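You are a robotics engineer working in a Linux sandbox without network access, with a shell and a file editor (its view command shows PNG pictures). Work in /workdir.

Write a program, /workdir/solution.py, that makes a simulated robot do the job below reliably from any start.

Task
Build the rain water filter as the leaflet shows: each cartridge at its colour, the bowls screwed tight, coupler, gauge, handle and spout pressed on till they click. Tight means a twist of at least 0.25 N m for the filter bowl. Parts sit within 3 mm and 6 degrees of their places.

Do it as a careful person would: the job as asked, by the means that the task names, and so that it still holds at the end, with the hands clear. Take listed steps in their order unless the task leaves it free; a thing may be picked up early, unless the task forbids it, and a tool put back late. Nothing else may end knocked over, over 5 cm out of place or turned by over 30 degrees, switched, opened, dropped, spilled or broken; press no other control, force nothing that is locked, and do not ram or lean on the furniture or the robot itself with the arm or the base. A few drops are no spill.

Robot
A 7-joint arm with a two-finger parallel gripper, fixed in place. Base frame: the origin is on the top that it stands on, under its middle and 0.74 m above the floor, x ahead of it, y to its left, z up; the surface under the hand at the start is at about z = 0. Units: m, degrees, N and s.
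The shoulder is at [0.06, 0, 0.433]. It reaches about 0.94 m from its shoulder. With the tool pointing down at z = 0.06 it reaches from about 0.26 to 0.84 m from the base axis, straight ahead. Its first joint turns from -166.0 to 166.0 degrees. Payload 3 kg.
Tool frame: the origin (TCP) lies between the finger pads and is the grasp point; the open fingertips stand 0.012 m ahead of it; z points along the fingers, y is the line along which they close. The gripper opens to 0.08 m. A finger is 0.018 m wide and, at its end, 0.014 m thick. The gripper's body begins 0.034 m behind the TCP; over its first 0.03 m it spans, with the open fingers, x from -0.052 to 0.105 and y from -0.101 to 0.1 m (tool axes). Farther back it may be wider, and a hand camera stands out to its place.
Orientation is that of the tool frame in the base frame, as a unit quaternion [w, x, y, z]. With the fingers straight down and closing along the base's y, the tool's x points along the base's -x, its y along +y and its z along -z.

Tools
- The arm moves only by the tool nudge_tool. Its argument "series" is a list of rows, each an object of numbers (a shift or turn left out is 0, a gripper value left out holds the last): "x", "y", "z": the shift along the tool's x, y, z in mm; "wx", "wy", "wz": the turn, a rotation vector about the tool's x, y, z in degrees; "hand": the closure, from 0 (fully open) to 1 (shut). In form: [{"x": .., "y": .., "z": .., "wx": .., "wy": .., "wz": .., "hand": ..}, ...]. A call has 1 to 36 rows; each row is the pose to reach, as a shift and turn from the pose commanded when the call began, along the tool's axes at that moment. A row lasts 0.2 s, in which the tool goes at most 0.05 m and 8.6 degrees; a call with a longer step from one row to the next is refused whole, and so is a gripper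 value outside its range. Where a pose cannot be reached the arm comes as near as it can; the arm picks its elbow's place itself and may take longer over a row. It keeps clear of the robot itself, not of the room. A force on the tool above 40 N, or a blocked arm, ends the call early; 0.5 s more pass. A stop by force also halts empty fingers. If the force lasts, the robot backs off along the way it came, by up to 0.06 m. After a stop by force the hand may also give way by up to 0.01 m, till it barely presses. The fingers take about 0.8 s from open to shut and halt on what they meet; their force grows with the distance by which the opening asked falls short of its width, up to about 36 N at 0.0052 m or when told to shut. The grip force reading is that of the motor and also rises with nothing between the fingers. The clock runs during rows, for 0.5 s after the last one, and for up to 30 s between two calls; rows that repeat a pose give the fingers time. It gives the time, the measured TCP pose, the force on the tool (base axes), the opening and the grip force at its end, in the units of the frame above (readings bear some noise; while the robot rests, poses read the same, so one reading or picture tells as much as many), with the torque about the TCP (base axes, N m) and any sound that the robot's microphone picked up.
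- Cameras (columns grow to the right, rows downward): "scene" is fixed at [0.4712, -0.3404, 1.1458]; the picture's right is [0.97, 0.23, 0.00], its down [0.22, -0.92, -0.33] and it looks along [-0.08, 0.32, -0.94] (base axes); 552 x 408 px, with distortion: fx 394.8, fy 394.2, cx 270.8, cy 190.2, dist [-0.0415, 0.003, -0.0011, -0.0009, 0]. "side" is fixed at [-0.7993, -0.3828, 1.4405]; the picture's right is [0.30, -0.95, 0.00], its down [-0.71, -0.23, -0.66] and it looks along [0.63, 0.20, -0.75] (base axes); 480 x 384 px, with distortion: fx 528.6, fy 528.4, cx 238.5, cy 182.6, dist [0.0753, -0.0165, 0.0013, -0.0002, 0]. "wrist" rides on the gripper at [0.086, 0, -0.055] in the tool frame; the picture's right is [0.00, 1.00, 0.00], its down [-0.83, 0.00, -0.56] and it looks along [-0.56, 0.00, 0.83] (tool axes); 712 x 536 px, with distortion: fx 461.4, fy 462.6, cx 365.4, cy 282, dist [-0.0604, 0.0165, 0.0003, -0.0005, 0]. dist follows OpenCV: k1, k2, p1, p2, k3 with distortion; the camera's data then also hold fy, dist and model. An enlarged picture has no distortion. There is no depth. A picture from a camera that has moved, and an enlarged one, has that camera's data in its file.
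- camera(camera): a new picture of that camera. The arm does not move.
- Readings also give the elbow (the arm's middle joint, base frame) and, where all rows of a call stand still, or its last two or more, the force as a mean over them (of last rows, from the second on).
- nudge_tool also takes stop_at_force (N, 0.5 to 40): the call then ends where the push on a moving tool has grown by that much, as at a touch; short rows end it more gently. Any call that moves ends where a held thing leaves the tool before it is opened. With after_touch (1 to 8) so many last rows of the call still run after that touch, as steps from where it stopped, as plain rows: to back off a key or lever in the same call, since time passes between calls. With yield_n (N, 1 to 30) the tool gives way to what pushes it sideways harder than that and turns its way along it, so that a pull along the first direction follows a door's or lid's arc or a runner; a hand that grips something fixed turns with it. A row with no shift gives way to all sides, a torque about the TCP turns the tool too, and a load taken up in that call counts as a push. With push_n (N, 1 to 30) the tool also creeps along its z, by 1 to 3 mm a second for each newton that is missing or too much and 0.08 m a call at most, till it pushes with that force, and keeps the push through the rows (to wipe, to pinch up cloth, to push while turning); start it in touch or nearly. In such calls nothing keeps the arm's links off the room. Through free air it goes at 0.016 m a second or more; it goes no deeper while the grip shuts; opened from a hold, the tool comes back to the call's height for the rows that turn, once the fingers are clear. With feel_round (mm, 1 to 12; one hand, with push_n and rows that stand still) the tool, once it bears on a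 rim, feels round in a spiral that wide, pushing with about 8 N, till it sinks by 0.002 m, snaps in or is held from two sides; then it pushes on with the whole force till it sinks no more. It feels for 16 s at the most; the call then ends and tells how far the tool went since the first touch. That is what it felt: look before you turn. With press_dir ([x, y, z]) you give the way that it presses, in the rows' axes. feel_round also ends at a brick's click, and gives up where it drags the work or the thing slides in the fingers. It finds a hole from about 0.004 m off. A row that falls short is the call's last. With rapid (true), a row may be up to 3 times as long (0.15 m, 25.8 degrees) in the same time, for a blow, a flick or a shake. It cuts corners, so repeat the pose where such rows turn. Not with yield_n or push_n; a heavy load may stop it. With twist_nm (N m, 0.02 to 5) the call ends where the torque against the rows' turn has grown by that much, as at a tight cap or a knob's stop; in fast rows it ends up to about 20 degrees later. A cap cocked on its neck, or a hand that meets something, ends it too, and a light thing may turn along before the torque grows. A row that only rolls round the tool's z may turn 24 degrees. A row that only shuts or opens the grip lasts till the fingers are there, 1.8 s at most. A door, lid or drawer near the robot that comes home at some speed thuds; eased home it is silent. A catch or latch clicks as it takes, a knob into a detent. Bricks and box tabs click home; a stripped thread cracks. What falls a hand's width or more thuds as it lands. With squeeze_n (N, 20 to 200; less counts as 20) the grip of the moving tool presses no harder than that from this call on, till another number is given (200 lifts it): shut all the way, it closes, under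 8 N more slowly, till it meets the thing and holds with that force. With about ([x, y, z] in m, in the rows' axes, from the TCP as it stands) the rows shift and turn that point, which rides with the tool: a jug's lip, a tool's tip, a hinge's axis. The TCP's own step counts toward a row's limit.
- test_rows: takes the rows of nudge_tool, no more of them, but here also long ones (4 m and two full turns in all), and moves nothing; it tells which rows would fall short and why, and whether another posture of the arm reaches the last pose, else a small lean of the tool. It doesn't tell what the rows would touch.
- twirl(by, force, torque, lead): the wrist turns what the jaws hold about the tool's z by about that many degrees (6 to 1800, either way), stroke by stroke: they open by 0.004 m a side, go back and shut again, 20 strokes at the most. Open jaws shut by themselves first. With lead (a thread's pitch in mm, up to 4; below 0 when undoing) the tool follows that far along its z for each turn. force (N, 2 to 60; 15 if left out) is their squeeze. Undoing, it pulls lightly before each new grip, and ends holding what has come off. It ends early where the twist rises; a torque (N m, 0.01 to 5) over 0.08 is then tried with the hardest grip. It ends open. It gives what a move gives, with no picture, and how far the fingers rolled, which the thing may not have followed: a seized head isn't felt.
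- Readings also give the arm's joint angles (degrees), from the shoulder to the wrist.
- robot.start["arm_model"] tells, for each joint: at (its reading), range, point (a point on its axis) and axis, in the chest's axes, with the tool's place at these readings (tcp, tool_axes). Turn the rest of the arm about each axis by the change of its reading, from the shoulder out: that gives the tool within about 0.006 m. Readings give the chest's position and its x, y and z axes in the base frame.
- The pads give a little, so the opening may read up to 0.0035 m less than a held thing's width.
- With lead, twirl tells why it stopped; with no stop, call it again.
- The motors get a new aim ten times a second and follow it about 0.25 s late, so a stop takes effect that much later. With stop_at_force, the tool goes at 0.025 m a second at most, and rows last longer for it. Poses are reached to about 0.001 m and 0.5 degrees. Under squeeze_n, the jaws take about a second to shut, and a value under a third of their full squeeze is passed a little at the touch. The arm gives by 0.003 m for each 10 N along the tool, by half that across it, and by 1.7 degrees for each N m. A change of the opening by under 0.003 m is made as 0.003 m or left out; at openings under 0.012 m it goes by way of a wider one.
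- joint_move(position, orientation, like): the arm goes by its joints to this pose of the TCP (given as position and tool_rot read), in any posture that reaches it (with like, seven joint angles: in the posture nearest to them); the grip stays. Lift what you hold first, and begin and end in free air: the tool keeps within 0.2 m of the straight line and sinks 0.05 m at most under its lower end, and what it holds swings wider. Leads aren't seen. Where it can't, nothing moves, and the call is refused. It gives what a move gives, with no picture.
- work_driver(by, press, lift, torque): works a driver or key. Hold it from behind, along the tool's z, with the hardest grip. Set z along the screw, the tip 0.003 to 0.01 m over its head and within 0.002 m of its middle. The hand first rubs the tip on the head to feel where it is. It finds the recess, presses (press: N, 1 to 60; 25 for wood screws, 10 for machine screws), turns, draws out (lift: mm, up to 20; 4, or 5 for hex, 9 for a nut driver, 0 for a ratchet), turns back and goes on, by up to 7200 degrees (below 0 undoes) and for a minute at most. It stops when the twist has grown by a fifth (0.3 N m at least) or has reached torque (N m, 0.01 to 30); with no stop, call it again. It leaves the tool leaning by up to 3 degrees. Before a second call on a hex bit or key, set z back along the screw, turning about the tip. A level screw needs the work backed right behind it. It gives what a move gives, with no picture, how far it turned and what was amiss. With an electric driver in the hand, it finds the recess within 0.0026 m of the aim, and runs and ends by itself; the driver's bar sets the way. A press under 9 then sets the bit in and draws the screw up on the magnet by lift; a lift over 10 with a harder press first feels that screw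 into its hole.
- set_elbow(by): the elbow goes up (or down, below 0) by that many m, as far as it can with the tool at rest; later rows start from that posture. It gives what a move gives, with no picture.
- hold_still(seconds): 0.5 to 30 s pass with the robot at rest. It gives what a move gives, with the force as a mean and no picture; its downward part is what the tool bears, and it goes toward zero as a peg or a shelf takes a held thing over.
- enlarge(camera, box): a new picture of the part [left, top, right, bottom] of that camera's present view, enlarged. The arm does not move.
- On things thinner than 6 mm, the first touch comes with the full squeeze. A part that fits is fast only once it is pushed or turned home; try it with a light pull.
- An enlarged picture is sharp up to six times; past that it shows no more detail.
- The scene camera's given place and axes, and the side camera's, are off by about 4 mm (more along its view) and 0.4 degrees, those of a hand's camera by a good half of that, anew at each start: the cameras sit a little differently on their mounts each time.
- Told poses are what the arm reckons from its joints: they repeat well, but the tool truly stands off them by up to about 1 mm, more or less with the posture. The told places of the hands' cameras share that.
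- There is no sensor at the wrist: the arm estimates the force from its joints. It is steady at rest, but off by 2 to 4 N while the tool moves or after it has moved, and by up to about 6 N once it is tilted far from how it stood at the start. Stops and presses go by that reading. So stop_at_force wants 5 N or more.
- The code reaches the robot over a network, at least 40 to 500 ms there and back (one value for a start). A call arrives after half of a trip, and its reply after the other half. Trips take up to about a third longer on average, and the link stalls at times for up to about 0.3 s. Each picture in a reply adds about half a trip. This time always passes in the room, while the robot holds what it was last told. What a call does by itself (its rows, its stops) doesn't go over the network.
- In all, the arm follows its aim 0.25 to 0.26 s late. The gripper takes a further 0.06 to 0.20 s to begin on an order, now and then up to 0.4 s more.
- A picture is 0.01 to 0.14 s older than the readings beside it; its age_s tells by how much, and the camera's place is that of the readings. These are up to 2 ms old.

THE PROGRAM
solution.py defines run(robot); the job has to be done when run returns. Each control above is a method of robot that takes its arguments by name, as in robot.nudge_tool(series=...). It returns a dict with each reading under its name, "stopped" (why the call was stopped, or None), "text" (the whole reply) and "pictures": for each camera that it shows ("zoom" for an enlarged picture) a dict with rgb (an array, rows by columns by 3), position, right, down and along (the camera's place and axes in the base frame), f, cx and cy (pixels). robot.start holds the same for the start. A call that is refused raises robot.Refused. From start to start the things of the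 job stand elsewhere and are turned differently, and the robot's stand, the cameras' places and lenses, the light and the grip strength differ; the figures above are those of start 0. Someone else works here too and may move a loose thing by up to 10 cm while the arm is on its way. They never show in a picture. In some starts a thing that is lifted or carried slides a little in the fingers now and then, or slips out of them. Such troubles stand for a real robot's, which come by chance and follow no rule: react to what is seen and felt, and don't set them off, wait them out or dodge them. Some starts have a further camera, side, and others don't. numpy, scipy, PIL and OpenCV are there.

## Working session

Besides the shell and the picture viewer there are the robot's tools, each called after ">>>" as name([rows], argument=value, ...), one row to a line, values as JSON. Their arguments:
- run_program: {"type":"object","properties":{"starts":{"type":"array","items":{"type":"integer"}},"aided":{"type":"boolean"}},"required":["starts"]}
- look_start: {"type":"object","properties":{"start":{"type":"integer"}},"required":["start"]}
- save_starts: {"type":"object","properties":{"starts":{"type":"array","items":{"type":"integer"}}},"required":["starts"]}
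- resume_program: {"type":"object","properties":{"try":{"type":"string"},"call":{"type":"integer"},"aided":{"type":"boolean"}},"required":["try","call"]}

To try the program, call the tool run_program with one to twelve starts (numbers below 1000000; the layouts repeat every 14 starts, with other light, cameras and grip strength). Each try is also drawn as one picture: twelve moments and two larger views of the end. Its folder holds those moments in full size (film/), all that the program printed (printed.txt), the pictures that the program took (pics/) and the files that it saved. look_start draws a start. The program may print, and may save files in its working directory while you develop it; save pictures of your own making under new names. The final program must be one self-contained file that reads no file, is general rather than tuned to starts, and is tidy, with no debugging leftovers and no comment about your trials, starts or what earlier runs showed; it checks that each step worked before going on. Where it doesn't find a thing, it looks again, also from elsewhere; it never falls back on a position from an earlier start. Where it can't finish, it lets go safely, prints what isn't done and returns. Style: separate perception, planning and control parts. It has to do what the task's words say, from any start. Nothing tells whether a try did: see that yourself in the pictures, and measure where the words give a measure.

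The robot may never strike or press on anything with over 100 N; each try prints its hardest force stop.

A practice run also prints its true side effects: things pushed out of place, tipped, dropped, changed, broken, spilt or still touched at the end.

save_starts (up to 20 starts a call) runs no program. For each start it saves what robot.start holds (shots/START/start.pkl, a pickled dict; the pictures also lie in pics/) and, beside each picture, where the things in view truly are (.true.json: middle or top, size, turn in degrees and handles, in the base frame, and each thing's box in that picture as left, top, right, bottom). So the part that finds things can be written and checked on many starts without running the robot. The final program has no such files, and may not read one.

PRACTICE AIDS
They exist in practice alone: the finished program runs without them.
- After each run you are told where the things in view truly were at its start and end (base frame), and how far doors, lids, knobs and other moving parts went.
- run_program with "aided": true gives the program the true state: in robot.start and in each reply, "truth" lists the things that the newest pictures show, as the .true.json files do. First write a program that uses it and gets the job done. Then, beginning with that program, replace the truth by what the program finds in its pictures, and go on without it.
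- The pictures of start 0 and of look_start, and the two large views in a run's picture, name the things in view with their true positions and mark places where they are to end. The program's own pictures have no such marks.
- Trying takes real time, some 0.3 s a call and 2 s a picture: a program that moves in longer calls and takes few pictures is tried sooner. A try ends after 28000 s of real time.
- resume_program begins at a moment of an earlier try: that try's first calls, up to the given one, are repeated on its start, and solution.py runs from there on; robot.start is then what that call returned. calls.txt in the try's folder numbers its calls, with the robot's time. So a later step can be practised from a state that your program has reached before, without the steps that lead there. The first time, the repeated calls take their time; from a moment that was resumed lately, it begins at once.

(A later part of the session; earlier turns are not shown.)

```bash
cd /workdir && cat src/d_view.py src/e_fit.py src/f_find.py
```

```text
# ======================================================================================
# Perception: pictures, finding things by their colours and fitting them to their edges
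# ======================================================================================

class View:
    """An undistorted picture with its camera. The mount corrects the camera's told place."""

    # How warm (red against blue) and how green each paint looks under neutral light.
    TINTS = {PLAIN: (0.02, 0.0), GLASS: (-0.24, 0.0), BLUE: (-0.85, -0.06), GREEN: (-0.2, 0.3), RED: (0.85, -0.2),
             BRASS: (1.05, 0.2), WOOD: (0.56, 0.06), TABLE: (0.42, -0.01)}

    def __init__(self, picture, mount=None, cast=(0.05, -0.005), hand=()):
        self.rgb = np.asarray(picture["rgb"], np.uint8)
        axes = np.column_stack([picture["right"], picture["down"], picture["along"]])
        self.told = Pose(picture["position"], Rotation.from_matrix(axes).as_matrix())
        self.focal = np.array([picture["f"], picture.get("fy", picture["f"])])
        self.middle = np.array([picture["cx"], picture["cy"]])
        self.size = np.array(self.rgb.shape[1::-1])
        self.hand = list(hand)  # (shape, pose) of the fingers
        self.adjust(mount or Pose(), cast)

    def adjust(self, mount, cast):
        self.pose, self.cast = self.told @ mount, np.array(cast)
        self._paints, self._gradients = None, {}

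    def project(self, points):
        local = (points - self.pose.p) @ self.pose.R
        return local[..., :2] / np.maximum(local[..., 2:], 0.01) * self.focal + self.middle

    def contains(self, pixels, border=0.0):
        return ((pixels >= border) & (pixels <= self.size - 1 - border)).all(-1)

    def rays(self, pixels):
        return np.column_stack([(pixels - self.middle) / self.focal, np.ones(len(pixels))]) @ self.pose.R.T

    def at_height(self, pixels, z):
        """Where the rays of these pixels meet a level plane."""
        rays = self.rays(pixels)
        return self.pose.p + rays * ((z - self.pose.p[2]) / np.minimum(rays[:, 2], -1e-3))[:, None]

    def pixel_size(self, point):
        return np.linalg.norm(point - self.pose.p) / self.focal[0]

    def cells(self, pixels):
        """Rows and columns of pixels, and which of them lie in the picture."""
        column, row = np.moveaxis(np.clip(pixels + 0.5, 0, self.size - 1).astype(np.int32), -1, 0)
        return row, column, self.contains(pixels)

    def tints(self):
        red, green, blue = np.moveaxis(np.log(cv2.GaussianBlur(self.rgb.astype(np.float32), (0, 0), 0.7) + 8), -1, 0)
        return np.dstack([red - blue, green - (red + blue) / 2])

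    @property
    def paints(self):
        """For each paint, how likely it is at each pixel (0 to 255)."""
        if self._paints is None:
            warm, green = np.moveaxis(self.tints() - self.cast.astype(np.float32), -1, 0)
            fit = np.array([-((warm - w) / 0.14) ** 2 - ((green - g) / 0.045) ** 2
                            for w, g in map(self.TINTS.get, range(len(self.TINTS)))])
            odds = np.exp(fit - fit.max(0))
            self._paints = (255 * odds / odds.sum(0)).astype(np.uint8)
        return self._paints

    def visible(self, points, screens=()):
        """Which points are in the picture and not behind the fingers or another (shape, pose)."""
        seen = self.contains(self.project(points), 4)
        for shape, pose in [*self.hand, *screens]:
            back = pose.inverse()
            seen[seen] = ~shape.hides(back(points[seen]), back(self.pose.p), 0.001)
        return seen

    def outline(self, shape, pose, screens=()):
        """The edge points of a shape that this view shows, their pixels, and their normals in the picture."""
        eye, scale = pose.inverse()(self.pose.p), self.pixel_size(pose(shape.centre))
        points, tangents = shape.edges(eye, max(5 * scale, min(shape.size / 40, 0.002)))
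        keep = self.visible(pose(points), screens)
        keep[keep] = ~shape.hides(points[keep], eye)
        points, tangents = pose(points[keep]), tangents[keep] @ pose.R.T
        pixels = self.project(points)
        along = self.project(points + scale * tangents) - pixels
        keep = np.linalg.norm(along, axis=1) > 0.15
        return points[keep], pixels[keep], unit(along[keep])[:, ::-1] * [1, -1]

    def tone(self):
        return np.sqrt(cv2.GaussianBlur(self.rgb.astype(np.float32), (0, 0), 0.7) / 255 + 0.02)

    def edge_profiles(self, pixels, normals, reach):
        """Edge strength across each edge point, for offsets from -reach to reach pixels."""
        if len(pixels) == 0:
            return np.zeros((0, 2 * reach + 1))
        offsets = np.arange(-reach - 1, reach + 2)
        line = pixels[:, None] + offsets[:, None] * normals[:, None]
        tangents = normals[:, None, ::-1] * [1, -1]
        tone = sum(cv2.remap(self.tone, (line + side * tangents).astype(np.float32), None,
                             cv2.INTER_LINEAR, borderMode=cv2.BORDER_REPLICATE) for side in (-1.5, 0, 1.5)) / 3
        step = tone[:, 2:] - tone[:, :-2]
        grey = step.mean(-1, keepdims=True)
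        return np.sqrt(grey[..., 0] ** 2 + 2 * ((step - grey) ** 2).sum(-1))

    def edge_strength(self, pixels, normals, blur):
        """Strength of edges with the given normals within about blur pixels of the pixels (h, n, 2)."""
        blur = max(round(blur * 2) / 2, 0.5)
        if blur not in self._gradients:
            dx, dy = (cv2.Sobel(self.tone, cv2.CV_32F, *order) / 4 for order in ((1, 0), (0, 1)))
            dx, dy = (1.4 * d - 0.85 * d.mean(-1, keepdims=True) for d in (dx, dy))
            tensor = np.dstack([(dx * dx - dy * dy).sum(-1), 2 * (dx * dy).sum(-1)])
            tensor /= np.sqrt(np.linalg.norm(tensor, axis=-1, keepdims=True)) + 0.01
            self._gradients[blur] = cv2.GaussianBlur(tensor, (0, 0), blur) * np.sqrt(max(blur, 1))
        tensor = cv2.remap(self._gradients[blur], pixels.astype(np.float32), None, cv2.INTER_LINEAR)
        nx, ny = normals.T
        return np.maximum(tensor[..., 0] * (nx * nx - ny * ny) + tensor[..., 1] * 2 * nx * ny, 0)


class Fit:
    """A fitted pose and the share of its edges that the pictures bear out."""

    def __init__(self, pose, support):
        self.pose, self.support = pose, support


class Sighting:
    """How far the edges in a view lie from those of a shape at some pose (metres, at the shape)."""

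    FAINT = 0.02  # edge strength that counts half

    def __init__(self, view, shape, pose, screens, window):
        self.points, pixels, normals = view.outline(shape, pose, screens)
        scale = view.pixel_size(pose(shape.centre))
        sigma = max(window / scale, 0.8)
        reach = int(2.5 * sigma) + 2
        profile = view.edge_profiles(pixels, normals, reach)
        middle = profile[:, 1:-1]
        peak = (middle >= profile[:, :-2]) & (middle > profile[:, 2:])
        merit = peak * middle / (middle + 3 * self.FAINT) * np.exp(-0.5 * (np.arange(1 - reach, reach) / sigma) ** 2)
        rows, pick = np.arange(len(pixels)), merit.argmax(1) + 1
        before, top, after = (profile[rows, pick + k] for k in (-1, 0, 1))
        fraction = np.clip(0.5 * (after - before) / np.maximum(2 * top - before - after, 1e-6), -0.5, 0.5)
        self.miss, self.sigma = (pick - reach + fraction) * scale, sigma * scale
        self.strength = (merit.max(1) > 0) * top ** 2 / (top ** 2 + self.FAINT ** 2)
        self.slope = np.column_stack([((view.project(self.points + 1e-4 * way) - pixels) * normals).sum(1)
                                      for way in np.eye(3)]) * scale / 1e-4

    def jacobian(self, frame):
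        """How the edges move for shifts along, and turns about, the axes of a frame."""
        return np.hstack([self.slope @ frame.R, np.cross(self.points - frame.p, self.slope) @ frame.R])

    def trust(self, moved):
        return self.strength * np.exp(-0.5 * ((self.miss - moved) / self.sigma) ** 2)


def doubt(shifts, turns):
    """Six spreads, from those of three shifts and of three turns in degrees. Zero holds one fast."""
    return np.concatenate([np.broadcast_to(shifts, 3), np.radians(np.broadcast_to(turns, 3))]) + 1e-9


def best_step(sightings, jacobians, offset, spread):
    """The robust least-squares step that meets the edges, for an offset that has a known spread."""
    step = np.zeros(len(offset))
    for _ in range(4):
        information, pull = np.eye(len(offset)), -offset / spread
        for sighting, jacobian in zip(sightings, jacobians):
            weight = sighting.trust(jacobian @ step) * min(1.0, 60 / max(len(jacobian), 1)) / (0.6 * sighting.sigma) ** 2
            scaled = jacobian * spread
            information += scaled.T @ (scaled * weight[:, None])
            pull += scaled.T @ (sighting.miss * weight)
        step = np.linalg.solve(information, pull) * spread
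    return step


def moved(pose, frame, offset):
    """A pose after three shifts along, and three turns (radians) about, the axes of a frame."""
    return pose.turned(Rotation.from_rotvec(frame.R @ offset[3:]).as_matrix(), frame.p).shifted(frame.R @ offset[:3])


class EdgeFitter:
    """Moves a shape till its edges lie on those of some views.

    The spread is the doubt of the first guess, in a frame: by default the base's axes at the shape's middle.
    The screens are (shape, pose) pairs that may hide it; with less than a share of it seen, its support drops.
    """

    def __init__(self, views, shape, guess, spread, frame=None, screens=(), least_seen=0.6):
        self.shape, self.guess, self.spread, self.screens, self.least_seen = shape, guess, spread, screens, least_seen
        self.frame = frame or Pose(guess(shape.centre))
        self.views = [view for view in views if view.contains(view.project(guess(shape.corners))).any()
                      or view.contains(view.project(guess(shape.centre)))]

    def search(self, tries):
        """The offset, within the spread, at which the most edges are met: a shrinking random search."""
        random = np.random.default_rng(0)
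        best, width = np.zeros(6), 1.6 * self.spread
        for blur in (0.0012, 0.0008, 0.0005):
            pose = moved(self.guess, self.frame, best)
            offsets = np.vstack([np.zeros(6), random.uniform(-1.3, 1.3, (tries, 6)) * width])
            turns = Rotation.from_rotvec(offsets[:, 3:] @ self.frame.R.T).as_matrix()
            pivot = self.frame(best[:3])
            score = -0.006 * (((best + offsets) / self.spread) ** 2)[:, self.spread > 1e-8].sum(1)
            for view in self.views:
                points, _, normals = view.outline(self.shape, pose, self.screens)
                if len(points) < 8:
                    continue
                some = random.permutation(len(points))[:250]
                shifted = (points[some] - pivot) @ turns.transpose(0, 2, 1) + self.frame(best[:3] + offsets[:, None, :3])
                strength = view.edge_strength(view.project(shifted), normals[some], blur / view.pixel_size(pose.p))
                score += (strength / (strength + Sighting.FAINT)).mean(1) / len(self.views)
            best, width = best + offsets[score.argmax()], width * 0.33
        return best

    def refine(self, offset, windows=(0.0008, 0.0005, 0.0003, 0.0002)):
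        for window in windows:
            pose = moved(self.guess, self.frame, offset)
            sightings = [Sighting(view, self.shape, pose, self.screens, window) for view in self.views]
            count = sum(len(sighting.miss) for sighting in sightings)
            if count < 12:
                return Fit(pose, 0.0)
            jacobians = [sighting.jacobian(Pose(self.frame(offset[:3]), self.frame.R)) for sighting in sightings]
            step = best_step(sightings, jacobians, offset, self.spread)
            offset = offset + step
        met = sum(sighting.trust(jacobian @ step).sum() for sighting, jacobian in zip(sightings, jacobians))
        unscreened = sum(len(view.outline(self.shape, pose)[0]) for view in self.views) if self.screens else 0
        return Fit(moved(self.guess, self.frame, offset), met / (max(count, self.least_seen * unscreened) + 6))

    def run(self, tries=1500):
        """The better of a fit from the guess and one from a search about it."""
        fits = [self.refine(np.zeros(6))] + ([self.refine(self.search(tries))] if tries else [])
        return max(fits, key=lambda fit: fit.support)


def fit_mount(views, things, spread):
    """Corrects the views' cameras alike, together with some things that stand level; returns the correction."""
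    spread = np.concatenate([spread] + [doubt((0.005, 0.005, 0), (0, 0, 2))] * len(things))
    offset, cameras, guesses = np.zeros(len(spread)), [view.pose for view in views], [thing.pose for thing in things]
    for window in (0.004, 0.003, 0.002, 0.0015, 0.001, 0.0007, 0.0005, 0.0003, 0.0002):
        sightings, jacobians = [], []
        for view, (index, thing) in itertools.product(views, enumerate(things, 1)):
            screens = [other.body for other in things if other is not thing]
            sightings.append(Sighting(view, *thing.body, screens, window))
            jacobians.append(np.zeros((len(sightings[-1].miss), len(spread))))
            jacobians[-1][:, :6] = -sightings[-1].jacobian(view.pose)
            jacobians[-1][:, 6 * index:6 * index + 6] = sightings[-1].jacobian(Pose(thing.pose.p))
        offset += best_step(sightings, jacobians, offset, spread)
        correction = moved(Pose(), Pose(), offset[:6])
        for view, camera in zip(views, cameras):
            view.pose = camera @ correction
        for thing, guess, own in zip(things, guesses, offset[6:].reshape(-1, 6)):
            thing.pose = moved(guess, Pose(guess.p), own)
    return correction


def colour_cast(views):
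    """The light's tint: the one under which the most pixels are plain and the most are table."""
    tints = np.concatenate([view.tints()[::3, ::3].reshape(-1, 2) for view in views])
    cell, low = np.array([0.01, 0.003]), np.array([-1.0, -0.3])
    counts = ndimage.gaussian_filter(np.histogram2d(*((tints - low) / cell).T, np.arange(201) - 0.5)[0], 1.5)
    casts = np.mgrid[-25:35, -25:25].reshape(2, -1).T * cell
    plain, table = (ndimage.map_coordinates(counts, ((casts + View.TINTS[paint] - low) / cell).T, order=1)
                    for paint in (PLAIN, TABLE))
    return casts[(plain * table).argmax()]


class Cover:
    """What the known things take up of a view: how high they stand, and in which paints."""

    def __init__(self, view, things, table=None):
        self.view = view
        self.top = np.full(view.rgb.shape[:2], -1.0, np.float32)
        self.paints = np.zeros((len(View.TINTS),) + self.top.shape, np.uint8)
        if table is not None:
            on_table = np.zeros(self.top.shape, np.uint8)
            self._fill(on_table, table, 1, 0)
            self.paints[:, on_table == 0] = 1
        hulls = [(paint, thing.pose(points)) for thing in things for paint, points in thing.kind.shape.hulls]
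        for paint, points in sorted(hulls, key=lambda hull: hull[1][:, 2].max()):
            self._fill(self.top, points, points[:, 2].max(), 0.001)
            for alike in {PLAIN: (PLAIN, GLASS), GLASS: (PLAIN, GLASS, BLUE), BLUE: (PLAIN, GLASS, BLUE),
                          GREEN: (PLAIN, GREEN)}.get(paint, (paint,)):
                self._fill(self.paints[alike], points, 1, 0.003)
        for shape, pose in view.hand:
            for _, points in shape.hulls:
                self._fill(self.top, pose(points), 9.0, 0.003)

    def _fill(self, image, points, value, skin):
        points = points[(points - self.view.pose.p) @ self.view.pose.axis > 0.02]
        if len(points) > 2:
            hull = cv2.convexHull(np.round(self.view.project(points)).astype(np.int32))
            cv2.fillConvexPoly(image, hull, float(value))
            cv2.polylines(image, [hull], True, float(value), 1 + int(2 * skin / self.view.pixel_size(points.mean(0))))

    def evidence(self, pixels, heights, paints):
        """How well points at some pixels and heights show their paints, and whether the view can tell."""
        row, column, inside = self.view.cells(pixels)
        telling = inside & (heights > self.top[row, column] - 0.004) & (self.paints[paints, row, column] == 0)
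        return self.view.paints[paints, row, column] / np.float32(255), telling


class Plan:
    """The paints that some views show on a level plane: from -0.5 to 0.5, and 0 where none can tell."""

    CELL, CORNER, CELLS = 0.004, np.array([-0.5, -1.15]), (576, 450)

    def __init__(self, covers, height):
        rows, columns = np.indices(self.CELLS)
        points = np.dstack([np.dstack([columns, rows]) * self.CELL + self.CORNER, np.full(self.CELLS, height)])
        paints = np.arange(len(View.TINTS))[:, None, None]
        shown, telling = np.moveaxis([cover.evidence(cover.view.project(points), height, paints) for cover in covers], 1, 0)
        mean = ((shown - 0.5) * telling).sum(0) / np.maximum(telling.sum(0), 1)
        self.paints = ((mean + np.where(telling, shown - 0.5, mean).min(0)) / 2).astype(np.float32)

    def table_corners(self):
        """The rectangle of the table's size that has the robot's base well inside and holds the most bare table."""
        bare = cv2.resize(self.paints[TABLE], None, fx=0.5, fy=0.5, interpolation=cv2.INTER_AREA)
        cell, best = 2 * self.CELL, (-np.inf, None)
        middles = np.dstack([*np.indices(bare.shape)[::-1] * cell + self.CORNER[:, None, None], 0 * bare])
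        half = int(np.linalg.norm(TABLE_TOP[0]) / cell) + 1
        for R in (turn(Z, yaw) for yaw in np.arange(0, 180, 1.5)):
            outline = np.int32((TABLE_TOP @ R.T)[:, :2] / cell + half + 0.5)
            inside = cv2.fillConvexPoly(np.zeros((2 * half + 1,) * 2, np.float32), outline, 1.0)
            score = cv2.filter2D(bare, -1, inside / inside.sum(), borderType=cv2.BORDER_CONSTANT)
            score[(np.abs(middles @ R) > TABLE_TOP[2] - 0.11)[..., :2].any(-1)] = -1.0
            if score.max() > best[0]:
                best = (score.max(), TABLE_TOP @ R.T + middles.reshape(-1, 3)[score.argmax()])
        return best[1]

    def match(self, kind):
        """The pose at which the top of a big, flat thing best fits the plan."""
        points, normals, paints = kind.shape.surface(self.CELL / 2)
        order = [index for index in np.argsort(points[:, 2]) if normals[index, 2] > 0.7]
        half = int(kind.shape.size / self.CELL) + 6
        best = (-np.inf, None)
        for yaw in range(0, 360 // len(kind.twins), 3):
            top = np.full((2 * half + 1,) * 2, -1)
            columns, rows = np.round(points[order] @ turn(Z, yaw).T / self.CELL + half).astype(int).T[:2]
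            top[rows, columns] = paints[order]
            halo = ndimage.binary_dilation(top >= 0, iterations=5) & ~ndimage.binary_dilation(top >= 0)
            score = 0.0
            for paint in np.unique(paints):
                weights = (top == paint) / (top == paint).sum()
                weights = weights - halo / halo.sum() if paint == kind.paint else 0.3 * weights
                score = score + cv2.filter2D(self.paints[paint], -1, weights, borderType=cv2.BORDER_CONSTANT)
            if score.max() > best[0]:
                row, column = np.unravel_index(score.argmax(), score.shape)
                best = (score.max(), Pose([*(np.array([column, row]) * self.CELL + self.CORNER), 0], turn(Z, yaw)))
        return best


class PaintSearch:
    """Looks for things of a kind: poses at which its paints fill its outline and end there."""

    def __init__(self, kind, covers, random):
        self.kind, self.covers, self.random = kind, covers, random
        points, normals, paints = kind.shape.surface(kind.shape.size / 24)
        rank = self.random.random(len(points)) * np.bincount(paints)[paints] ** 0.6
        some = np.argsort(rank)[:220]
        self.points, self.normals, self.paints = points[some], normals[some], paints[some]
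        self.halo = 0.001 + 0.03 * kind.shape.size

    def scores(self, R, p):
        """A score up to 1 for each pose, and how many views' worth of evidence it rests on."""
        points = self.points @ R.transpose(0, 2, 1) + p[:, None]
        normals = self.normals @ R.transpose(0, 2, 1)
        outward = circle(1.0, 0.35)[:, :2]
        sums = np.zeros((4, len(p)))
        for cover in self.covers:
            view = cover.view
            near = np.flatnonzero(view.contains(view.project(points[:, :8])).any(1))
            pixels, heights, sight = view.project(points[near]), points[near, :, 2], view.pose.p - p[near]
            area = np.maximum(np.einsum("hni,hi->hn", normals[near], sight), 0) + 1e-9
            shown, telling = cover.evidence(pixels, heights, self.paints)
            weight = telling * area / area.sum(1, keepdims=True)
            sums[:2, near] += [(weight * shown).sum(1), weight.sum(1)]
            rim = np.arange(len(near))[:, None], (pixels @ outward.T).argmax(1)
            halo = 1.5 + self.halo * view.focal[0] / np.linalg.norm(sight, axis=1)
            shown, telling = cover.evidence(pixels[rim] + halo[:, None, None] * outward, heights[rim], self.kind.paint)
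            sums[2:, near] += [(telling * shown).mean(1), telling.mean(1)]
        return (sums[0] - sums[2] * (sums[1] + 0.1) / (sums[3] + 0.1)) / (sums[1] + 0.15), sums[1]

    def score(self, pose):
        return tuple(float(value[0]) for value in self.scores(pose.R[None], pose.p[None]))

    def proposals(self, rests, level, allowed, count):
        """Resting poses that put some point of the thing on an unexplained pixel of its paint."""
        own = self.points[self.paints == self.kind.paint]
        found = [(np.zeros((0, 3, 3)), np.zeros((0, 3)))]
        for cover in self.covers:
            free = (cover.view.paints[self.kind.paint] > 150) & (cover.paints[self.kind.paint] == 0) & (cover.top < 1)
            free = cv2.morphologyEx(free.astype(np.uint8), cv2.MORPH_OPEN, np.ones((2, 2), np.uint8))
            pixels = np.argwhere(free)[:, ::-1].astype(float)
            pixels = pixels[allowed(cover.view.at_height(pixels, self.kind.shape.size / 4), self.kind.shape.size)]
            if len(pixels) == 0:
                continue
            pixels = self.random.choice(pixels, min(count // len(self.covers), 3 * len(pixels)))
            rest = self.random.integers(len(rests), size=len(pixels))
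            yaws = Rotation.from_rotvec(np.outer(self.random.uniform(0, 2 * np.pi, len(pixels)), Z)).as_matrix()
            R = yaws @ np.array([pose.R for pose in rests])[rest]
            foot = np.array([pose.p[2] for pose in rests])[rest]
            arm = np.einsum("hij,hj->hi", R, self.random.choice(own, len(pixels)))
            p = cover.view.at_height(pixels, foot + arm[:, 2]) - arm
            p = cover.view.at_height(pixels, level(p + R @ self.kind.shape.centre) + foot + arm[:, 2]) - arm
            keep = allowed(p + R @ self.kind.shape.centre, 0.0)
            found.append((R[keep], p[keep]))
        return joined(found)

    def polish(self, pose, reach=0.3):
        """Slides and turns a pose on its top to the best score near it."""
        best, width = -1.0, reach
        for _ in range(5):
            moves = np.vstack([np.zeros(4), self.random.normal(size=(40, 4)) * width])
            moves *= [self.kind.shape.size / 2, self.kind.shape.size / 2, 0.006 * (pose.p[2] > 0.012), 1.0]
            turns = Rotation.from_rotvec(np.outer(moves[:, 3], Z)).as_matrix()
            centre = pose(self.kind.shape.centre)
            R, p = turns @ pose.R, centre + turns @ (pose.p - centre) + moves[:, :3]
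            scores = self.scores(R, p)[0]
            best, pose, width = scores.max(), Pose(p[scores.argmax()], R[scores.argmax()]), 0.55 * width
        return best, pose

    def run(self, allowed, level, seeds, keep, count=2400):
        """Distinct (score, pose) pairs, the best first. The seeds are poses that are likely anyway."""
        R, p = joined([self.proposals(self.kind.rests, level, allowed, count),
                       *[(pose.R[None], pose.p[None]) for pose in seeds]])
        if len(p) == 0:
            return []
        scores, centres = self.scores(R, p)[0], p + R @ self.kind.shape.centre
        found = []
        while len(found) < keep and scores.max() > 0.1:
            best = scores.argmax()
            found.append(self.polish(Pose(p[best], R[best])))
            near = np.linalg.norm(centres - centres[best], axis=1) < self.kind.shape.size
            alike = (R[:, :, 2] @ R[best][:, 2] > 0.85) & (self.kind.round | (R[:, :, 0] @ R[best][:, 0] > 0.7))
            scores[near] -= 0.1
            scores[near & alike] = -1.0
        return sorted(found, key=lambda pair: -pair[0])
```

```bash
cd /workdir && cat src/g_scene.py src/i_hand.py
```

```text
def brightness(view, points):
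    """The log brightness of those points that a view shows."""
    rows, columns, _ = view.cells(view.project(points[view.visible(points)]))
    return np.log(view.rgb[rows, columns].mean(-1) + 8.0)


def dial_turned(view, pose, screens=()):
    """The gauge's pose, turned about its axis so that the coloured arcs of its dial lie as a view shows them."""
    def features(tints):
        slope = ndimage.gaussian_filter1d(tints, 4, axis=-2, order=1, mode="wrap")
        return np.concatenate([tints - tints.mean(-2, keepdims=True), 30 * slope], -1) * (1, 2, 1, 2)

    drawn = np.zeros((360, 2))
    for start, end, tint in DIAL_ARCS:
        drawn[np.arange(start, end)] = tint
    ring = np.array([DIAL_RADIUS * heading(angle + 0.5) + DIAL_HEIGHT * Z for angle in range(360)])
    shown = ndimage.minimum_filter1d(view.visible(pose(ring), screens), 15, mode="wrap")
    if shown.mean() < 0.5 or unit(view.pose.p - pose.p) @ pose.axis < 0.25:
        return pose
    shifts = np.array([(x, y, 0) for x, y in itertools.product(steps(-0.0015, 0.0015, 0.0005), repeat=2)])
    pixels = view.project(pose(ring + shifts[:, None])).astype(np.float32)
    seen = features(cv2.remap(view.tints(), pixels, None, cv2.INTER_LINEAR)) * shown[:, None]
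    turned = np.array([np.roll(features(drawn), angle, 0) * shown[:, None] for angle in range(360)])
    seen, turned = seen.reshape(len(shifts), -1), unit(turned.reshape(360, -1))
    likeness = unit(seen) @ turned.T
    merit = likeness * np.linalg.norm(seen, axis=1, keepdims=True)
    best = np.unravel_index(merit.argmax(), merit.shape)
    return pose @ Pose(R=turn(Z, best[1])) if likeness[best] > 0.55 else pose


def fit_held(view, part, tool):
    """Where a part sits in the fingers: it may have slid along the pads, and turned about the line between them."""
    twist = 0.7 if part.kind.round else 2.5
    fits = []
    for slide, swing, tries in ((0.0015, 2.0, 500), (0.006, 10.0, 4000)):
        spread = doubt((slide, 0.0005, slide), (twist, swing, twist))
        fits.append(EdgeFitter([view], part.kind.shape, part.pose, spread, tool).run(tries))
        if fits[0].support > 0.55:
            break
    fit = fits[-1] if fits[-1].support > fits[0].support + 0.08 else fits[0]
    return Fit(dial_turned(view, fit.pose), fit.support) if part.kind is GAUGE else fit


class Scene:
    """What is known of the table and of the things on it."""

    FURNITURE = {MANIFOLD: DECK, HOLDER: HOLDER_TOP, RACK: 0.01, BOARD: 0.002}
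    SURE, LIKELY = 0.5, 0.38  # shares of edges that are met

    def __init__(self):
        self.things, self.table = [Thing(STAND, Pose(), fixed=True)], None
        self.lost_at, self.random = [], np.random.default_rng(0)

    def of(self, kind):
        return [thing for thing in self.things if thing.kind is kind]

    @property
    def manifold(self):
        return self.of(MANIFOLD)[0]

    def missing(self):
        return [kind for kind, count in PARTS.items() if len(self.of(kind)) < count]

    def lose(self, part, place):
        self.things.remove(part)
        self.lost_at.append(place)

    def with_things(self, more):
        scene = copy.copy(self)
        scene.things = self.things + more
        return scene

    def covers(self, views, but=()):
        return [Cover(view, [thing for thing in self.things if thing not in but], self.table) for view in views]

    def screens(self, point, but=()):
        """The bodies that may hide something at a point."""
        return [thing.body for thing in self.things if thing not in but
                and np.linalg.norm(thing.centre - point) < thing.kind.shape.size + 0.15]

    def on_table(self, points, slack):
        """Which points lie over the table, clear of its edge and near enough to matter."""
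        local = (points - self.table.mean(0)) @ unit(self.table[[1, 3]] - self.table[0]).T
        return (np.abs(local) < TABLE_TOP[2, :2] - 0.01 + slack).all(1) & (np.hypot(*points.T[:2]) < 1.1)

    def level(self, points):
        """The height of the top that things at these points would rest on."""
        heights = np.zeros(len(points))
        for kind, top in ((RACK, RACK_TOP), (HOLDER, HOLDER_TOP), (MANIFOLD, DECK)):
            for thing in self.of(kind):
                heights[(np.abs(thing.pose.inverse()(points)) < kind.shape.bounds[1])[:, :2].all(1)] = top
        return heights

    def holes(self, kind):
        """The upright poses that the block of fittings offers a part."""
        return [holder.pose @ Pose((HOLDER_PITCH * x, HOLDER_PITCH * y, HOLDER_TOP - kind.stem), turn(Z, yaw))
                for holder in self.of(HOLDER) for x, y in itertools.product((-1, 0, 1), repeat=2)
                for yaw in range(0, 1 if kind.round else 360, 15)]

    def find_furniture(self, views):
        """Finds the table and the big things, and brings the views into line with them."""
        if self.table is None:
            self.table = Plan(self.covers(views), 0.0).table_corners()
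        self.things = [thing for thing in self.things if thing.fixed or thing.kind in PARTS]
        for kind, height in self.FURNITURE.items():
            if not self.of(kind):
                score, pose = Plan(self.covers(views), height).match(kind)
                spread = doubt(np.array([0.025, 0.025, 0]) * kind.shape.size, (0, 0, 2))
                fit = max((EdgeFitter(views, kind.shape, pose @ Pose(R=turn(Z, yaw)), spread).run(800)
                           for yaw in (0, 180)), key=lambda fit: fit.support)
                if score > 0.3 and fit.support > 0.25:
                    self.things.append(Thing(kind, fit.pose))
        fit_mount(views, [thing for thing in self.things if thing.kind in self.FURNITURE], doubt(0, (0.01, 0.2, 0.2)))
        return all(map(self.of, self.FURNITURE))

    def candidates(self, views, kind, allowed, known=(), keep=12):
        """Fits of a kind that the views suggest, the best first. Known things are those that are looked for anew."""
        seeds = self.holes(kind) + [thing.pose for thing in known]
        seeds = [pose for pose in seeds if allowed(pose(kind.shape.centre)[None], 0.0)[0]]
        search = PaintSearch(kind, self.covers(views, known), self.random)
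        poses = [pose for score, pose in search.run(allowed, self.level, seeds, keep) if score > 0.25]
        for centre in [pose(kind.shape.centre) for pose in poses if kind is PLUG]:
            if all(pose.axis[2] < 0.99 or np.linalg.norm(pose(kind.shape.centre) - centre) > 0.01 for pose in poses):
                poses.append(search.polish(Pose([*centre[:2], *self.level(centre[None])]))[1])
        fits = [self.fit_resting(views, kind, pose, known) for pose in poses]
        return sorted((fit for fit in fits if fit.support > self.LIKELY), key=lambda fit: -(
            fit.support + 0.5 * search.score(fit.pose)[0] + 0.1 * (fit.pose.axis[2] > 0.99)))

    def settled(self, kind, pose):
        """A pose, brought to rest on the top beneath it or in a hole of that, if it nearly does."""
        over = pose(kind.shape.points(kind.shape.size / 20))[:, 2].min() - self.level(pose(kind.shape.centre)[None])[0]
        over = min(over, over + kind.stem, key=abs)
        return pose.shifted(-Z * over) if abs(over) < 0.004 else pose

    def fit_resting(self, views, kind, pose, known=(), tries=200):
        pose = self.settled(kind, pose)
        spread = doubt((0.002, 0.002, 0.0003), (0.5, 0.5, 4) if abs(pose.axis[2]) < 0.99 else (0, 0, 4 * (not kind.round)))
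        return EdgeFitter(views, kind.shape, pose, spread, screens=self.screens(pose.p, known)).run(tries)

    def overlaps(self, kind, pose, but=()):
        points = pose(kind.shape.points(kind.shape.size / 6))
        return any((shape.distance(other.inverse()(points)) < -0.003).mean() > 0.03 or
                   (shape is kind.shape and np.linalg.norm(other(shape.centre) - pose(shape.centre)) < 0.02)
                   for shape, other in self.screens(pose.p, but) if shape is not HOLDER.shape)

    def find_parts(self, views):
        """Adds the missing parts that the views show: first the plain cases, then the doubtful ones."""
        for least in (self.SURE, self.SURE, self.LIKELY):
            for kind in self.missing():
                for fit in self.candidates(views, kind, self.on_table):
                    if kind in self.missing() and fit.support > least and not self.overlaps(kind, fit.pose):
                        self.things.append(Thing(kind, fit.pose))
                        self.things[-1].doubtful = fit.support < self.SURE + 0.05 or kind is CARTRIDGE
                        self.study(views, self.things[-1])

    def study(self, views, thing):
        """Notes what a part's shape does not tell: a cartridge's shade, and how the gauge's dial is turned."""
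        if thing.kind is CARTRIDGE:
            thing.shade = self.shade(views, thing)
        if thing.kind is GAUGE:
            for view in sorted(views, key=lambda view: -view.pixel_size(thing.centre)):
                thing.pose = dial_turned(view, thing.pose, self.screens(thing.centre, [thing]))

    def shows(self, view, thing):
        """Whether most of a thing would be in a view."""
        points = thing.pose(thing.kind.shape.points(thing.kind.shape.size / 4))
        return view.visible(points, self.screens(thing.centre, [thing])).mean() > 0.5

    def in_sight(self, camera, thing):
        """Whether a thing lies near the middle of the picture of a camera at a pose."""
        return angle_between(camera.axis, thing.centre - camera.p) < 24

    def find_again(self, views, part, thorough):
        """The pose of a part near where it was, or None. A thorough look also tries its other rests."""
        kind, centre = part.kind, part.centre
        fit = self.fit_resting(views, kind, part.pose, [part])
        if thorough or fit.support < self.LIKELY:
            fits = [other for other in self.candidates(views, kind, lambda points, slack: np.linalg.norm(
                points - centre, axis=1) < 0.03 + slack, [part], 6) if not self.overlaps(kind, other.pose, [part])]
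            if fits and fits[0].support > fit.support + 0.05:
                fit = fits[0]
        if fit.support < self.LIKELY:
            return None
        if kind is GAUGE:
            pose = Pose(fit.pose.p, turn_onto(part.pose.axis, fit.pose.axis) @ part.pose.R)
            return dial_turned(views[-1], pose, self.screens(centre, [part]))
        return kind.nearest(fit.pose, part.pose) if kind.round else fit.pose

    def confirm(self, view, part):
        """Keeps or drops a doubtful part by a near view of its place."""
        if self.shows(view, part):
            pose, part.doubtful = self.find_again([view], part, True), False
            if pose is None:
                self.things.remove(part)
            else:
                part.pose = pose
                self.study([view], part)

    def refresh(self, views):
        """Drops the loose parts that the views show to be gone, and adds those that they show anew."""
        for thing in [thing for thing in self.things if thing.kind in PARTS and not thing.fixed]:
            showing = [view for view in views if self.shows(view, thing)]
            if showing and self.fit_resting(showing, thing.kind, thing.pose, [thing]).support < 0.3:
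                self.things.remove(thing)
        self.find_parts(views)

    def calibrate(self, near, far):
        """The camera's mount, from near views of the furniture; all views and the furniture are set right with it."""
        mount, furniture = Pose(), [thing for thing in self.things if thing.kind in self.FURNITURE]
        for view in near + far:
            view.adjust(mount, view.cast)
        self.manifold.pose = EdgeFitter(near, *self.manifold.body, doubt((0.004, 0.004, 0), (0, 0, 0.7))).run().pose
        mount = fit_mount(near, [self.manifold], doubt(0.003, 0.4))
        for view in near + far:
            view.adjust(mount, view.cast)
        for thing in furniture:
            if thing is not self.manifold:
                thing.pose = EdgeFitter(near + far, *thing.body, doubt((0.004, 0.004, 0), (0, 0, 1.5))).run().pose
        self.manifold.fixed = True
        return mount

    def correction(self, views, thing, point, held=None):
        """The small move that takes a fixed thing, about a point, to where near views show it."""
        spread = doubt((0.001, 0.001, 0.0005), 0.15 if thing.kind is MANIFOLD else (0.7, 0.7, 0))
        screens = [other.body for other in self.things if other not in (thing, held) and other.fixed and other.kind in PARTS]
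        fit = EdgeFitter(views, *thing.body, spread, Pose(point), screens).run(400)
        return fit.pose @ thing.pose.inverse() if fit.support > 0.25 else Pose()

    def height_at(self, view, part, place, depth):
        """How far above its place a view shows a part to sit, or None if it is not there."""
        place = self.correction([view], self.manifold, place.p) @ place
        screens = [(shape, pose.shifted(-0.0015 * Z)) for shape, pose in self.screens(place.p, [part])]
        spread = doubt((0.0005, 0.0005, 0.002), (1.0, 1.0, 0 if part.kind.round else 3))
        fits = [EdgeFitter([view], part.kind.shape, place.shifted(Z * height), spread, screens=screens, least_seen=0.25).run(300)
                for height in steps(0, depth, 0.006)]
        heights = [float((fit.pose(part.kind.shape.centre) - place(part.kind.shape.centre))[2]) for fit in fits]
        support, height = max(((fit.support, height) for fit, height in zip(fits, heights)),
                              key=lambda pair: pair[0] - 4 * abs(pair[1]))
        return height if support > self.LIKELY else None

    def shade(self, views, thing):
        """How bright the side of a cartridge is, against the table about it."""
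        points, normals, _ = thing.kind.shape.surface(0.004)
        side = normals[:, :2] @ np.ones(2) != 0
        side &= (points * normals).sum(1) > 0.015
        points, normals = thing.pose(points[side]), normals[side] @ thing.pose.R.T
        shades = []
        for view in views:
            own = brightness(view, points[(unit(view.pose.p - points) * normals).sum(1) > 0.15])
            table = np.log(view.rgb[view.paints[TABLE] > 150].mean(-1) + 8.0)
            if len(own) and len(table):
                shades += list(own - np.median(table))
        return np.median(shades) if shades else 0.0

    def label_shades(self, views):
        """How bright the colour label at each boss is, against the deck beside it."""
        patch = np.array([(x, y, DECK) for x in steps(-0.016, 0.016, 0.004) for y in (-0.002, 0.0, 0.002)])
        shades = []
        for x in BOSS_X:
            pairs = [[brightness(view, self.manifold.pose(patch + (x + shift, LABEL_Y, 0))) for shift in (0, 0.047)]
                     for view in views]
            shades.append(np.median([np.median(label) - np.median(deck) for label, deck in pairs if len(label) and len(deck)]))
        return shades


# ======================================================================================
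# Control: the robot's calls, the handling of one part, and the job as a whole
# ======================================================================================

class Setback(Exception):
    """A step has not gone as planned."""


class Refusal(Setback):
    """The robot has refused a call."""


class Hand:
    """The robot's calls, with its last readings and the sounds that it has heard."""

    GIVE_ALONG, GIVE_ACROSS = 0.0003, 0.00015  # how far the arm yields to each newton
    TOUCH, BUMP = 6.0, 11.0  # forces that end a move

    def __init__(self, robot):
        self.robot, self.reading, self.sounds = robot, robot.start, []

    def call(self, name, **arguments):
        try:
            reply = getattr(self.robot, name)(**arguments)
        except self.robot.Refused as refused:
            raise Refusal(f"{name} was refused: {refused}") from refused
        if "joint angles" in reply:
            self.reading = reply
        if reply.get("heard"):
            self.sounds.append(str(reply["heard"]))
        return reply

    @property
    def tool(self):
        return Pose.of_reading(self.reading)

    @property
    def q(self):
        return np.array(self.reading["joint angles"], float)

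    @property
    def gap(self):
        return self.reading["finger_gap"]

    @property
    def force(self):
        return np.array(self.reading["ft_force"], float)

    def heard(self, *sounds):
        return any(sound in heard for sound in sounds for heard in self.sounds)

    def rows(self, poses, origin=None):
        back = (origin or self.tool).inverse()
        return [dict(zip(("x", "y", "z", "wx", "wy", "wz"), map(float, [*(1000 * step.p), *rotation_vector(step.R)])))
                for step in (back @ pose for pose in poses)]

    def way(self, poses, length, angle=6.0):
        return [pose for start, end in zip([self.tool, *poses], poses) for pose in start.line_to(end, length, angle)]

    def can_follow(self, *poses):
        return not self.call("test_rows", series=self.rows(self.way(poses, 0.03, 15)[:36])).get("would fall short")

    def move(self, *poses, guard=BUMP, length=0.008):
        """Goes straight through some poses and stops at a rise in force; tells whether it got there."""
        way = self.way(poses, length)
        for first in range(0, len(way), 34):
            some = way[first:first + 34]
            if self.call("nudge_tool", series=self.rows(some + some[-1:]), stop_at_force=guard)["stopped"]:
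                return False
        distance, angle = self.tool.gap_to(poses[-1])
        return distance < 0.002 + guard * self.GIVE_ALONG and angle < 2.5

    def swing(self, arm, goal, halvings=2):
        """Goes to a posture by the joints, in pieces short enough for their way to be known."""
        start = self.q
        pieces = int(np.abs(goal - start)[:6].max() / 55) + 1
        for q in np.linspace(start, goal, pieces + 1)[1:]:
            pose = arm.tool(q)
            try:
                reply = self.call("joint_move", position=pose.p.tolist(), orientation=pose.quaternion(), like=q.tolist())
            except Refusal:
                if not (halvings and all(self.swing(arm, stop, halvings - 1) for stop in ((self.q + q) / 2, q))):
                    return False
            else:
                if reply["stopped"]:
                    raise Setback(f"the arm stopped on its way: {reply['stopped']}")
        return True

    def open_to(self, gap):
        if abs(gap - self.gap) > 0.0015:
            self.call("nudge_tool", series=[{"hand": float(1 - gap / JAW_RANGE)}])

    def shut(self, squeeze=200.0):
        self.call("nudge_tool", series=[{"hand": 1.0}] * 3, squeeze_n=squeeze)

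    def give(self, force):
        """How far the arm yields to a force."""
        axis = self.tool.axis
        return self.GIVE_ACROSS * force + (self.GIVE_ALONG - self.GIVE_ACROSS) * axis * (axis @ force)

    def shift(self, by):
        """A short, slow shift of the aim, for work in touch."""
        self.call("nudge_tool", series=self.rows(self.way([self.tool.shifted(by)], 0.0011) + [self.tool.shifted(by)]))

    def press(self, free, limit, floor, done=lambda: False):
        """Presses straight down till the push stays at a limit, it is done, or the tool is at a floor.

        The force is reckoned from its reading in free air. Sideways force is given way to.
        """
        for _ in range(24):
            load, height = self.force - free, self.tool.p[2]
            if done() or height < floor:
                break
            sideways = load * (1, 1, 0) * max(1 - 3.0 / max(np.linalg.norm(load[:2]), 1e-6), 0)
            more = np.clip(limit + 1.0 - load[2], 0, 10)
            self.shift(self.give(0.7 * sideways - more * Z) if load[2] > 3 or load[2] + more > limit
                       else self.give(0.7 * sideways) - 0.002 * Z)
            if load[2] > limit - 3 and height - self.tool.p[2] < 0.0002:
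                break

    def relax(self, free):
        """Takes the load off the tool."""
        for _ in range(3):
            if np.linalg.norm(self.force - free) > 4.0:
                self.shift(self.give(0.85 * (self.force - free)))

    def twist(self, start, axle, angle, lead=0.0, **stops):
        """Turns the aim from a pose clockwise about an upright axle, sinking by a lead each turn; tells if it was stopped."""
        arc = [start.turned(turn(Z, -part), axle).shifted(-Z * lead * part / 360) for part in steps(0, angle, 5.0)[1:]]
        return bool(self.call("nudge_tool", series=self.rows(arc, start), **stops)["stopped"])

    def picture(self):
        height, width = 536, 712
        return self.call("enlarge", camera="wrist", box=[0, 0, width, height])["pictures"]["zoom"]
```

```bash
cd /workdir && sed -n 1,250p src/h_plan.py
```

```text
# ======================================================================================
# Planning: free space, grasps, postures and routes
# ======================================================================================

class Space:
    """The tops of all things as height maps, grown sideways by a few margins."""

    CELL, CORNER, CELLS = 0.002, np.array([-0.6, -1.2]), (1200, 1000)
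    MARGINS = np.array([0.002, 0.004, 0.008, 0.014, 0.024, 0.036])

    def __init__(self, scene, but=()):
        heights = np.zeros(self.CELLS, np.float32)
        if scene.table is not None:  # far beyond the table's edge, anything may stand
            heights[:] = 2.0
            cv2.fillConvexPoly(heights, np.int32(self.cells(scene.table)[::-1]).T, 0.0)
            cv2.circle(heights, self.cells(np.zeros(3))[::-1], int(0.64 / self.CELL), 0.0, -1)
        cv2.circle(heights, self.cells(POLE)[::-1], int(0.05 / self.CELL), 2.0, -1)
        for thing in scene.things:
            if thing not in but:
                points = thing.pose(thing.kind.shape.points(0.0014))
                np.maximum.at(heights, self.cells(points), points[:, 2].astype(np.float32))
        self.maps = []
        for growth in np.diff(self.MARGINS, prepend=0):
            size = 2 * round(growth / self.CELL) + 1
            heights = cv2.dilate(heights, cv2.getStructuringElement(cv2.MORPH_ELLIPSE, (size, size)))
            self.maps.append(heights)

    def cells(self, points):
        return tuple(np.clip((points[..., axis] - float(self.CORNER[axis])) / self.CELL + 0.5, 0,
                             self.CELLS[1 - axis] - 1).astype(np.int32) for axis in (1, 0))

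    def sunk(self, points, level):
        """How deep the deepest of some points (..., n, 3) lies in the things, grown by a margin."""
        return (self.maps[level][self.cells(points)] - points[..., 2]).max(-1)

    def room(self, points, above=1.0):
        """The greatest margin that sets of points (m, n, 3) keep sideways, and a share of it above things."""
        rows, columns = self.cells(points)
        cells, heights = rows * self.CELLS[1] + columns, points[..., 2]
        room, free = np.zeros(len(points)), np.arange(len(points))
        for tops, margin in zip(self.maps, self.MARGINS):
            free = free[(heights[free] - tops.take(cells[free])).min(1) > above * margin]
            room[free] = margin
        return room


def placed(points, R, p):
    """Points (n, 3) at each of many poses: (m, n, 3)."""
    return np.float32(points) @ np.float32(R).transpose(0, 2, 1) + np.float32(p)[:, None]


def stacked(poses):
    return np.array([pose.R for pose in poses]), np.array([pose.p for pose in poses])


def narrowness(room, least, weight):
    """A cost that grows as the room shrinks, and is infinite below the least."""
    return np.where(room < least, np.inf, weight / np.maximum(room, least) - weight / Space.MARGINS[-1])


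class Grasp:
    """A way to hold or touch a part: the tool's pose in the part's frame, and the width between the fingers.

    The slack is how far the fingertips may reach below the tops of things that they are meant to touch.
    """

    def __init__(self, pose, width, cost=0.0, opening=None, slack=0.0, carries=True):
        self.pose, self.width, self.cost, self.slack, self.carries = pose, width, cost, slack, carries
        self.opening = min(round(0.008 + 1.1 * width, 3), JAW_RANGE) if opening is None else opening
        self.pitch = angle_between(pose.axis, -Z)

    def moved_to(self, pose):
        return Grasp(pose, self.width, self.cost, self.opening, self.slack)

    def in_line_with(self, other, kind):
        """This grasp, in the frame of that twin of the part in which it is most like another."""
        return self.moved_to(kind.nearest(self.pose.inverse(), other.pose.inverse()).inverse())


def tips_at(point, pitch):
    """The tool's pose, pitched from straight down, that has the lowest edge of its fingertips at a point."""
    R = turn(Y, 180 + pitch)
    return Pose(point - R @ (-0.009 * np.sign(pitch), 0, FINGER_TIP), R)


# A seal is taken by its wall, so that it stays round, and pressed down by two fingers astride the boss.
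SEAL_GRASPS = [Grasp(tips_at(np.array([0.003 * np.sign(pitch), side * 0.027, 0]), pitch), 0.0046, abs(pitch) / 15, slack=0.022)
               for side in (-1, 1) for pitch in (0, -15, 15)]
SEAL_PRESSES = [Grasp(tips_at(0.0045 * Z, pitch), 0.052, opening=0.052, slack=0.022, carries=False)
                for pitch in range(-45, 46, 15)]
BOWL_TURNS = [Grasp(Pose(0.113 * Z, turn(Y, 180 + pitch)), 0.0586, abs(pitch) / 20, opening=0.068, carries=False)
              for pitch in range(-45, 46, 15)]
RAKE_DEPTH = 0.012  # how far a small part reaches into the bore of the cartridge that draws it


def pinches(kind, start, end, width, R):
    """(cost, pose) for the tool axes R, with a grip's line between the pads and the hand clear of the part."""
    line = np.linspace(start, end, 15) / 1000
    length, found = np.linalg.norm(line[-1] - line[0]), []
    for back in (0.0, 0.003, 0.006, 0.010):
        x, _, z = np.moveaxis((line - line[:, None]) @ R + back * Z, -1, 0)
        pinched = length * ((np.abs(x) < 0.008) & (z > -0.005) & (z < FINGER_TIP)).mean(1)
        costs = 1 - pinched / min(length, 0.016) + 20 * np.linalg.norm(line - line.mean(0), axis=1) + 25 * back
        for index in np.argsort(costs + 9 * (pinched < min(0.006, 0.6 * length)))[:8]:
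            pose = Pose(line[index], R).ahead(-back)
            tips = pose(fingers(round(width + 1.5)).points(0.003))
            if (pinched[index] >= min(0.006, 0.6 * length) and kind.shape.distance(pose(HAND.points(0.008))).min() > 0.003
                    and kind.shape.distance(np.concatenate([tips, tips - 0.0012 * Z])).min() > 0.0003):
                found.append((costs[index] + 4.0 * (kind is SPOUT and foot_hidden(kind, pose, width)), pose))
                break
    return found


def foot_hidden(kind, tool, width):
    """Whether the hand's camera would see next to nothing of the lower end of a part that is held from a pose."""
    points, normals, _ = kind.shape.surface(0.004)
    camera = tool @ CAMERA
    points = points[(points[:, 2] < 0.045) & (((camera.p - points) * normals).sum(1) > 0)]
    seen = (np.abs(unit(points - camera.p) @ camera.R[:, 1]) < 0.47) & ~kind.shape.hides(points, camera.p)
    back = tool.inverse()
    return (seen & ~fingers(round(width)).hides(back(points), back(camera.p))).sum() < 0.4 * len(points) - 1


@functools.cache
def grasps(kind):
    """The grasps of a part: its grips at every pitch at which the hand stays clear of it."""
    if kind is SEAL:
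        return SEAL_GRASPS
    found = []
    for (start, end, width, closings, grip_cost), pitch in itertools.product(GRIPS[kind], range(-165, 181, 15)):
        for closing in closings[:1 if kind.round else None]:
            for cost, pose in pinches(kind, start, end, width, turn(Z, closing) @ turn(Y, 180 + pitch)):
                found += [Grasp(Pose(R=turn(Z, other - closing)) @ pose, width / 1000, grip_cost + cost)
                          for other in (closings if kind.round else [closing])]
    return found


class Station:
    """A tool pose among the things, with ways down to it from a posture in free air.

    The empty hand comes by way of the pose aside, a hand that holds the part by way of the pose above.
    The work is what the tool does there: further poses that it goes through.
    """

    def __init__(self, grasp, pose, back=0.0, rise=0.0, work=()):
        self.grasp, self.pose, self.back, self.rise, self.work = grasp, pose, back, rise, list(work)
        self.tool = pose @ grasp.pose
        self.aside, self.above = self.tool.ahead(-back), self.tool.shifted(Z * rise)
        self.top = self.aside.shifted(Z * rise)
        self.posture, self.cost = None, np.inf

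    def at(self, pose, grasp=None):
        """The same station for the part at another pose."""
        station = Station(grasp or self.grasp, pose, self.back, self.rise)
        station.posture = self.posture
        return station


class Transfer:
    """One pick and one place of a part with the same grasp."""

    def __init__(self, pick, place):
        self.pick, self.place = pick, place
        self.cost = pick.grasp.cost + pick.cost + place.cost


class Options:
    """The tool poses of some grasps (rows) at some poses of a part (columns), with their costs as far as known.

    The moves are those that the tool is to make from there, as transforms of the base frame.
    """

    def __init__(self, planner, some_grasps, poses, wanted=True, moves=()):
        self.planner, self.grasps, self.poses, self.moves = planner, some_grasps, poses, moves
        (grasp_R, grasp_p), (part_R, part_p) = stacked([grasp.pose for grasp in some_grasps]), stacked(poses)
        self.R, self.p = part_R @ grasp_R[:, None], np.einsum("pij,gj->gpi", part_R, grasp_p) + part_p
        openings = np.array([grasp.opening for grasp in some_grasps])
        self.hand_costs = np.zeros(self.p.shape[:2]) + np.where(wanted, 0.0, np.inf).reshape(-1, 1)
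        for move, opening in itertools.product([Pose(), *moves], np.unique(openings)):
            some = (openings == opening)[:, None] & (self.hand_costs < np.inf)
            costs = planner.hand_costs(move.R @ self.R[some], move(self.p[some]), opening, some_grasps[0].slack)
            self.hand_costs[some] = np.maximum(self.hand_costs[some], costs)
        self.costs, self.stations = self.hand_costs.copy(), {}

    def best(self, row):
        """The cheapest station of a grasp if that is settled; else one more of them is worked out."""
        cell = row, self.costs[row].argmin()
        if cell in self.stations:
            return self.stations[cell]
        station = self.stations[cell] = self.planner.station(self.grasps[row], self.poses[cell[1]], self.moves)
        alike = ((self.R * self.R[cell]).sum((2, 3)) > 2.9) & (np.linalg.norm(self.p - self.p[cell], axis=-1) < 0.03)
        self.costs[alike] = np.maximum(self.costs, self.hand_costs + 0.9 * min(station.cost, 4.0))[alike]
        station.cost += self.hand_costs[cell]
        for known, other in self.stations.items():
            self.costs[known] = other.cost
        return None


def cheapest(options, limit=14.0):
    """The stations, one from each set of options, that share a grasp and cost the least; or None."""
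    own = np.array([grasp.cost for grasp in options[0].grasps])
    for _ in range(150):
        totals = own + sum(some.costs.min(1) for some in options)
        if totals.min() > limit:
            break
        stations = list(itertools.takewhile(bool, (some.best(totals.argmin()) for some in options)))
        if len(stations) == len(options):
            return stations
    return None


class Planner:
    """Chooses grasps, postures and routes in the scene as it is now. The part in question is no obstacle."""

    def __init__(self, arm, scene, part=None, shunned=(), ignored=None):
        self.arm, self.scene, self.part, self.space = arm, scene, part, Space(scene, (part, ignored))
        self.shunned = shunned  # postures that have failed
        self.random = scene.random
        self.free_air = 0.15 if scene.of(SPOUT) else 0.2  # no thing in an unknown place is this high
        ball = unit(np.array([v for v in itertools.product((-1, -0.4, 0, 0.4, 1), repeat=3) if max(map(abs, v)) == 1]))
        self.ball = ball[ball[:, 2] < 0.1][::2]

    def arm_room(self, q, tool_points):
        """The room that the links keep from the things, and the wrist and points on the tool from the robot itself."""
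        origins, rotations = self.arm.frames(q)
        middles = np.stack([origins[:, link] + rotations[:, link] @ np.array(middle) / 1000 for link, middle, _ in ARM_BALLS], 1)
        radii = np.array([radius for _, _, radius in ARM_BALLS]) / 1000
        room = self.space.room((middles[:, :, None] + radii[:, None, None] * self.ball).reshape(len(q), -1, 3))
        points = np.float32(np.hstack([placed(tool_points, rotations[:, -1], origins[:, -1]), middles[:, WRIST_BALLS]]))
        radii = np.concatenate([np.zeros(len(tool_points)), radii[WRIST_BALLS]])
        shoulder, axle = origins[:, 0], 0.07 * rotations[:, 1, :, 2]
        for start, end, radius in ((shoulder - 0.33 * Z, shoulder - 0.25 * Z, 0.082), (shoulder - 0.25 * Z, shoulder, 0.06),
                                   (shoulder - axle, shoulder + axle, 0.058), (shoulder, origins[:, 2], 0.06)):
            arms, span = points - np.float32(start[:, None]), np.float32(end - start)[:, None]
            share = np.clip((arms * span).sum(-1, keepdims=True) / (span * span).sum(-1, keepdims=True), 0, 1)
            room = np.minimum(room, (np.linalg.norm(arms - share * span, axis=-1) - radii).min(1) - radius - SELF_MARGIN)
        return room

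    def posture_costs(self, q):
        """Low for an upright elbow, a plain wrist, and joints well inside their ranges."""
        margin = self.arm.margin(q)
        straight_wrist = np.maximum(1 - np.abs(q[:, 5]) / 20, 0) * np.abs(np.sin(np.radians(q[:, 4])))
        costs = ((np.abs(q[:, 2]) + np.abs(q[:, 4])) / 150 + np.maximum(12 - margin, 0) ** 2 / 60 + straight_wrist
                 + np.maximum(50 - q[:, 3], 0) ** 2 / 200 + np.maximum(-45 - q[:, 1], 0) / 20)
        for failed in self.shunned:
            costs += 2 * np.maximum(1 - np.abs(q - failed).max(1) / 40, 0)
        return np.where(margin > 2.5, costs, np.inf)

    def hand_costs(self, R, p, gap, slack=0.0):
        """What tilt and narrowness cost at tool poses; infinite where the hand does not fit."""
```

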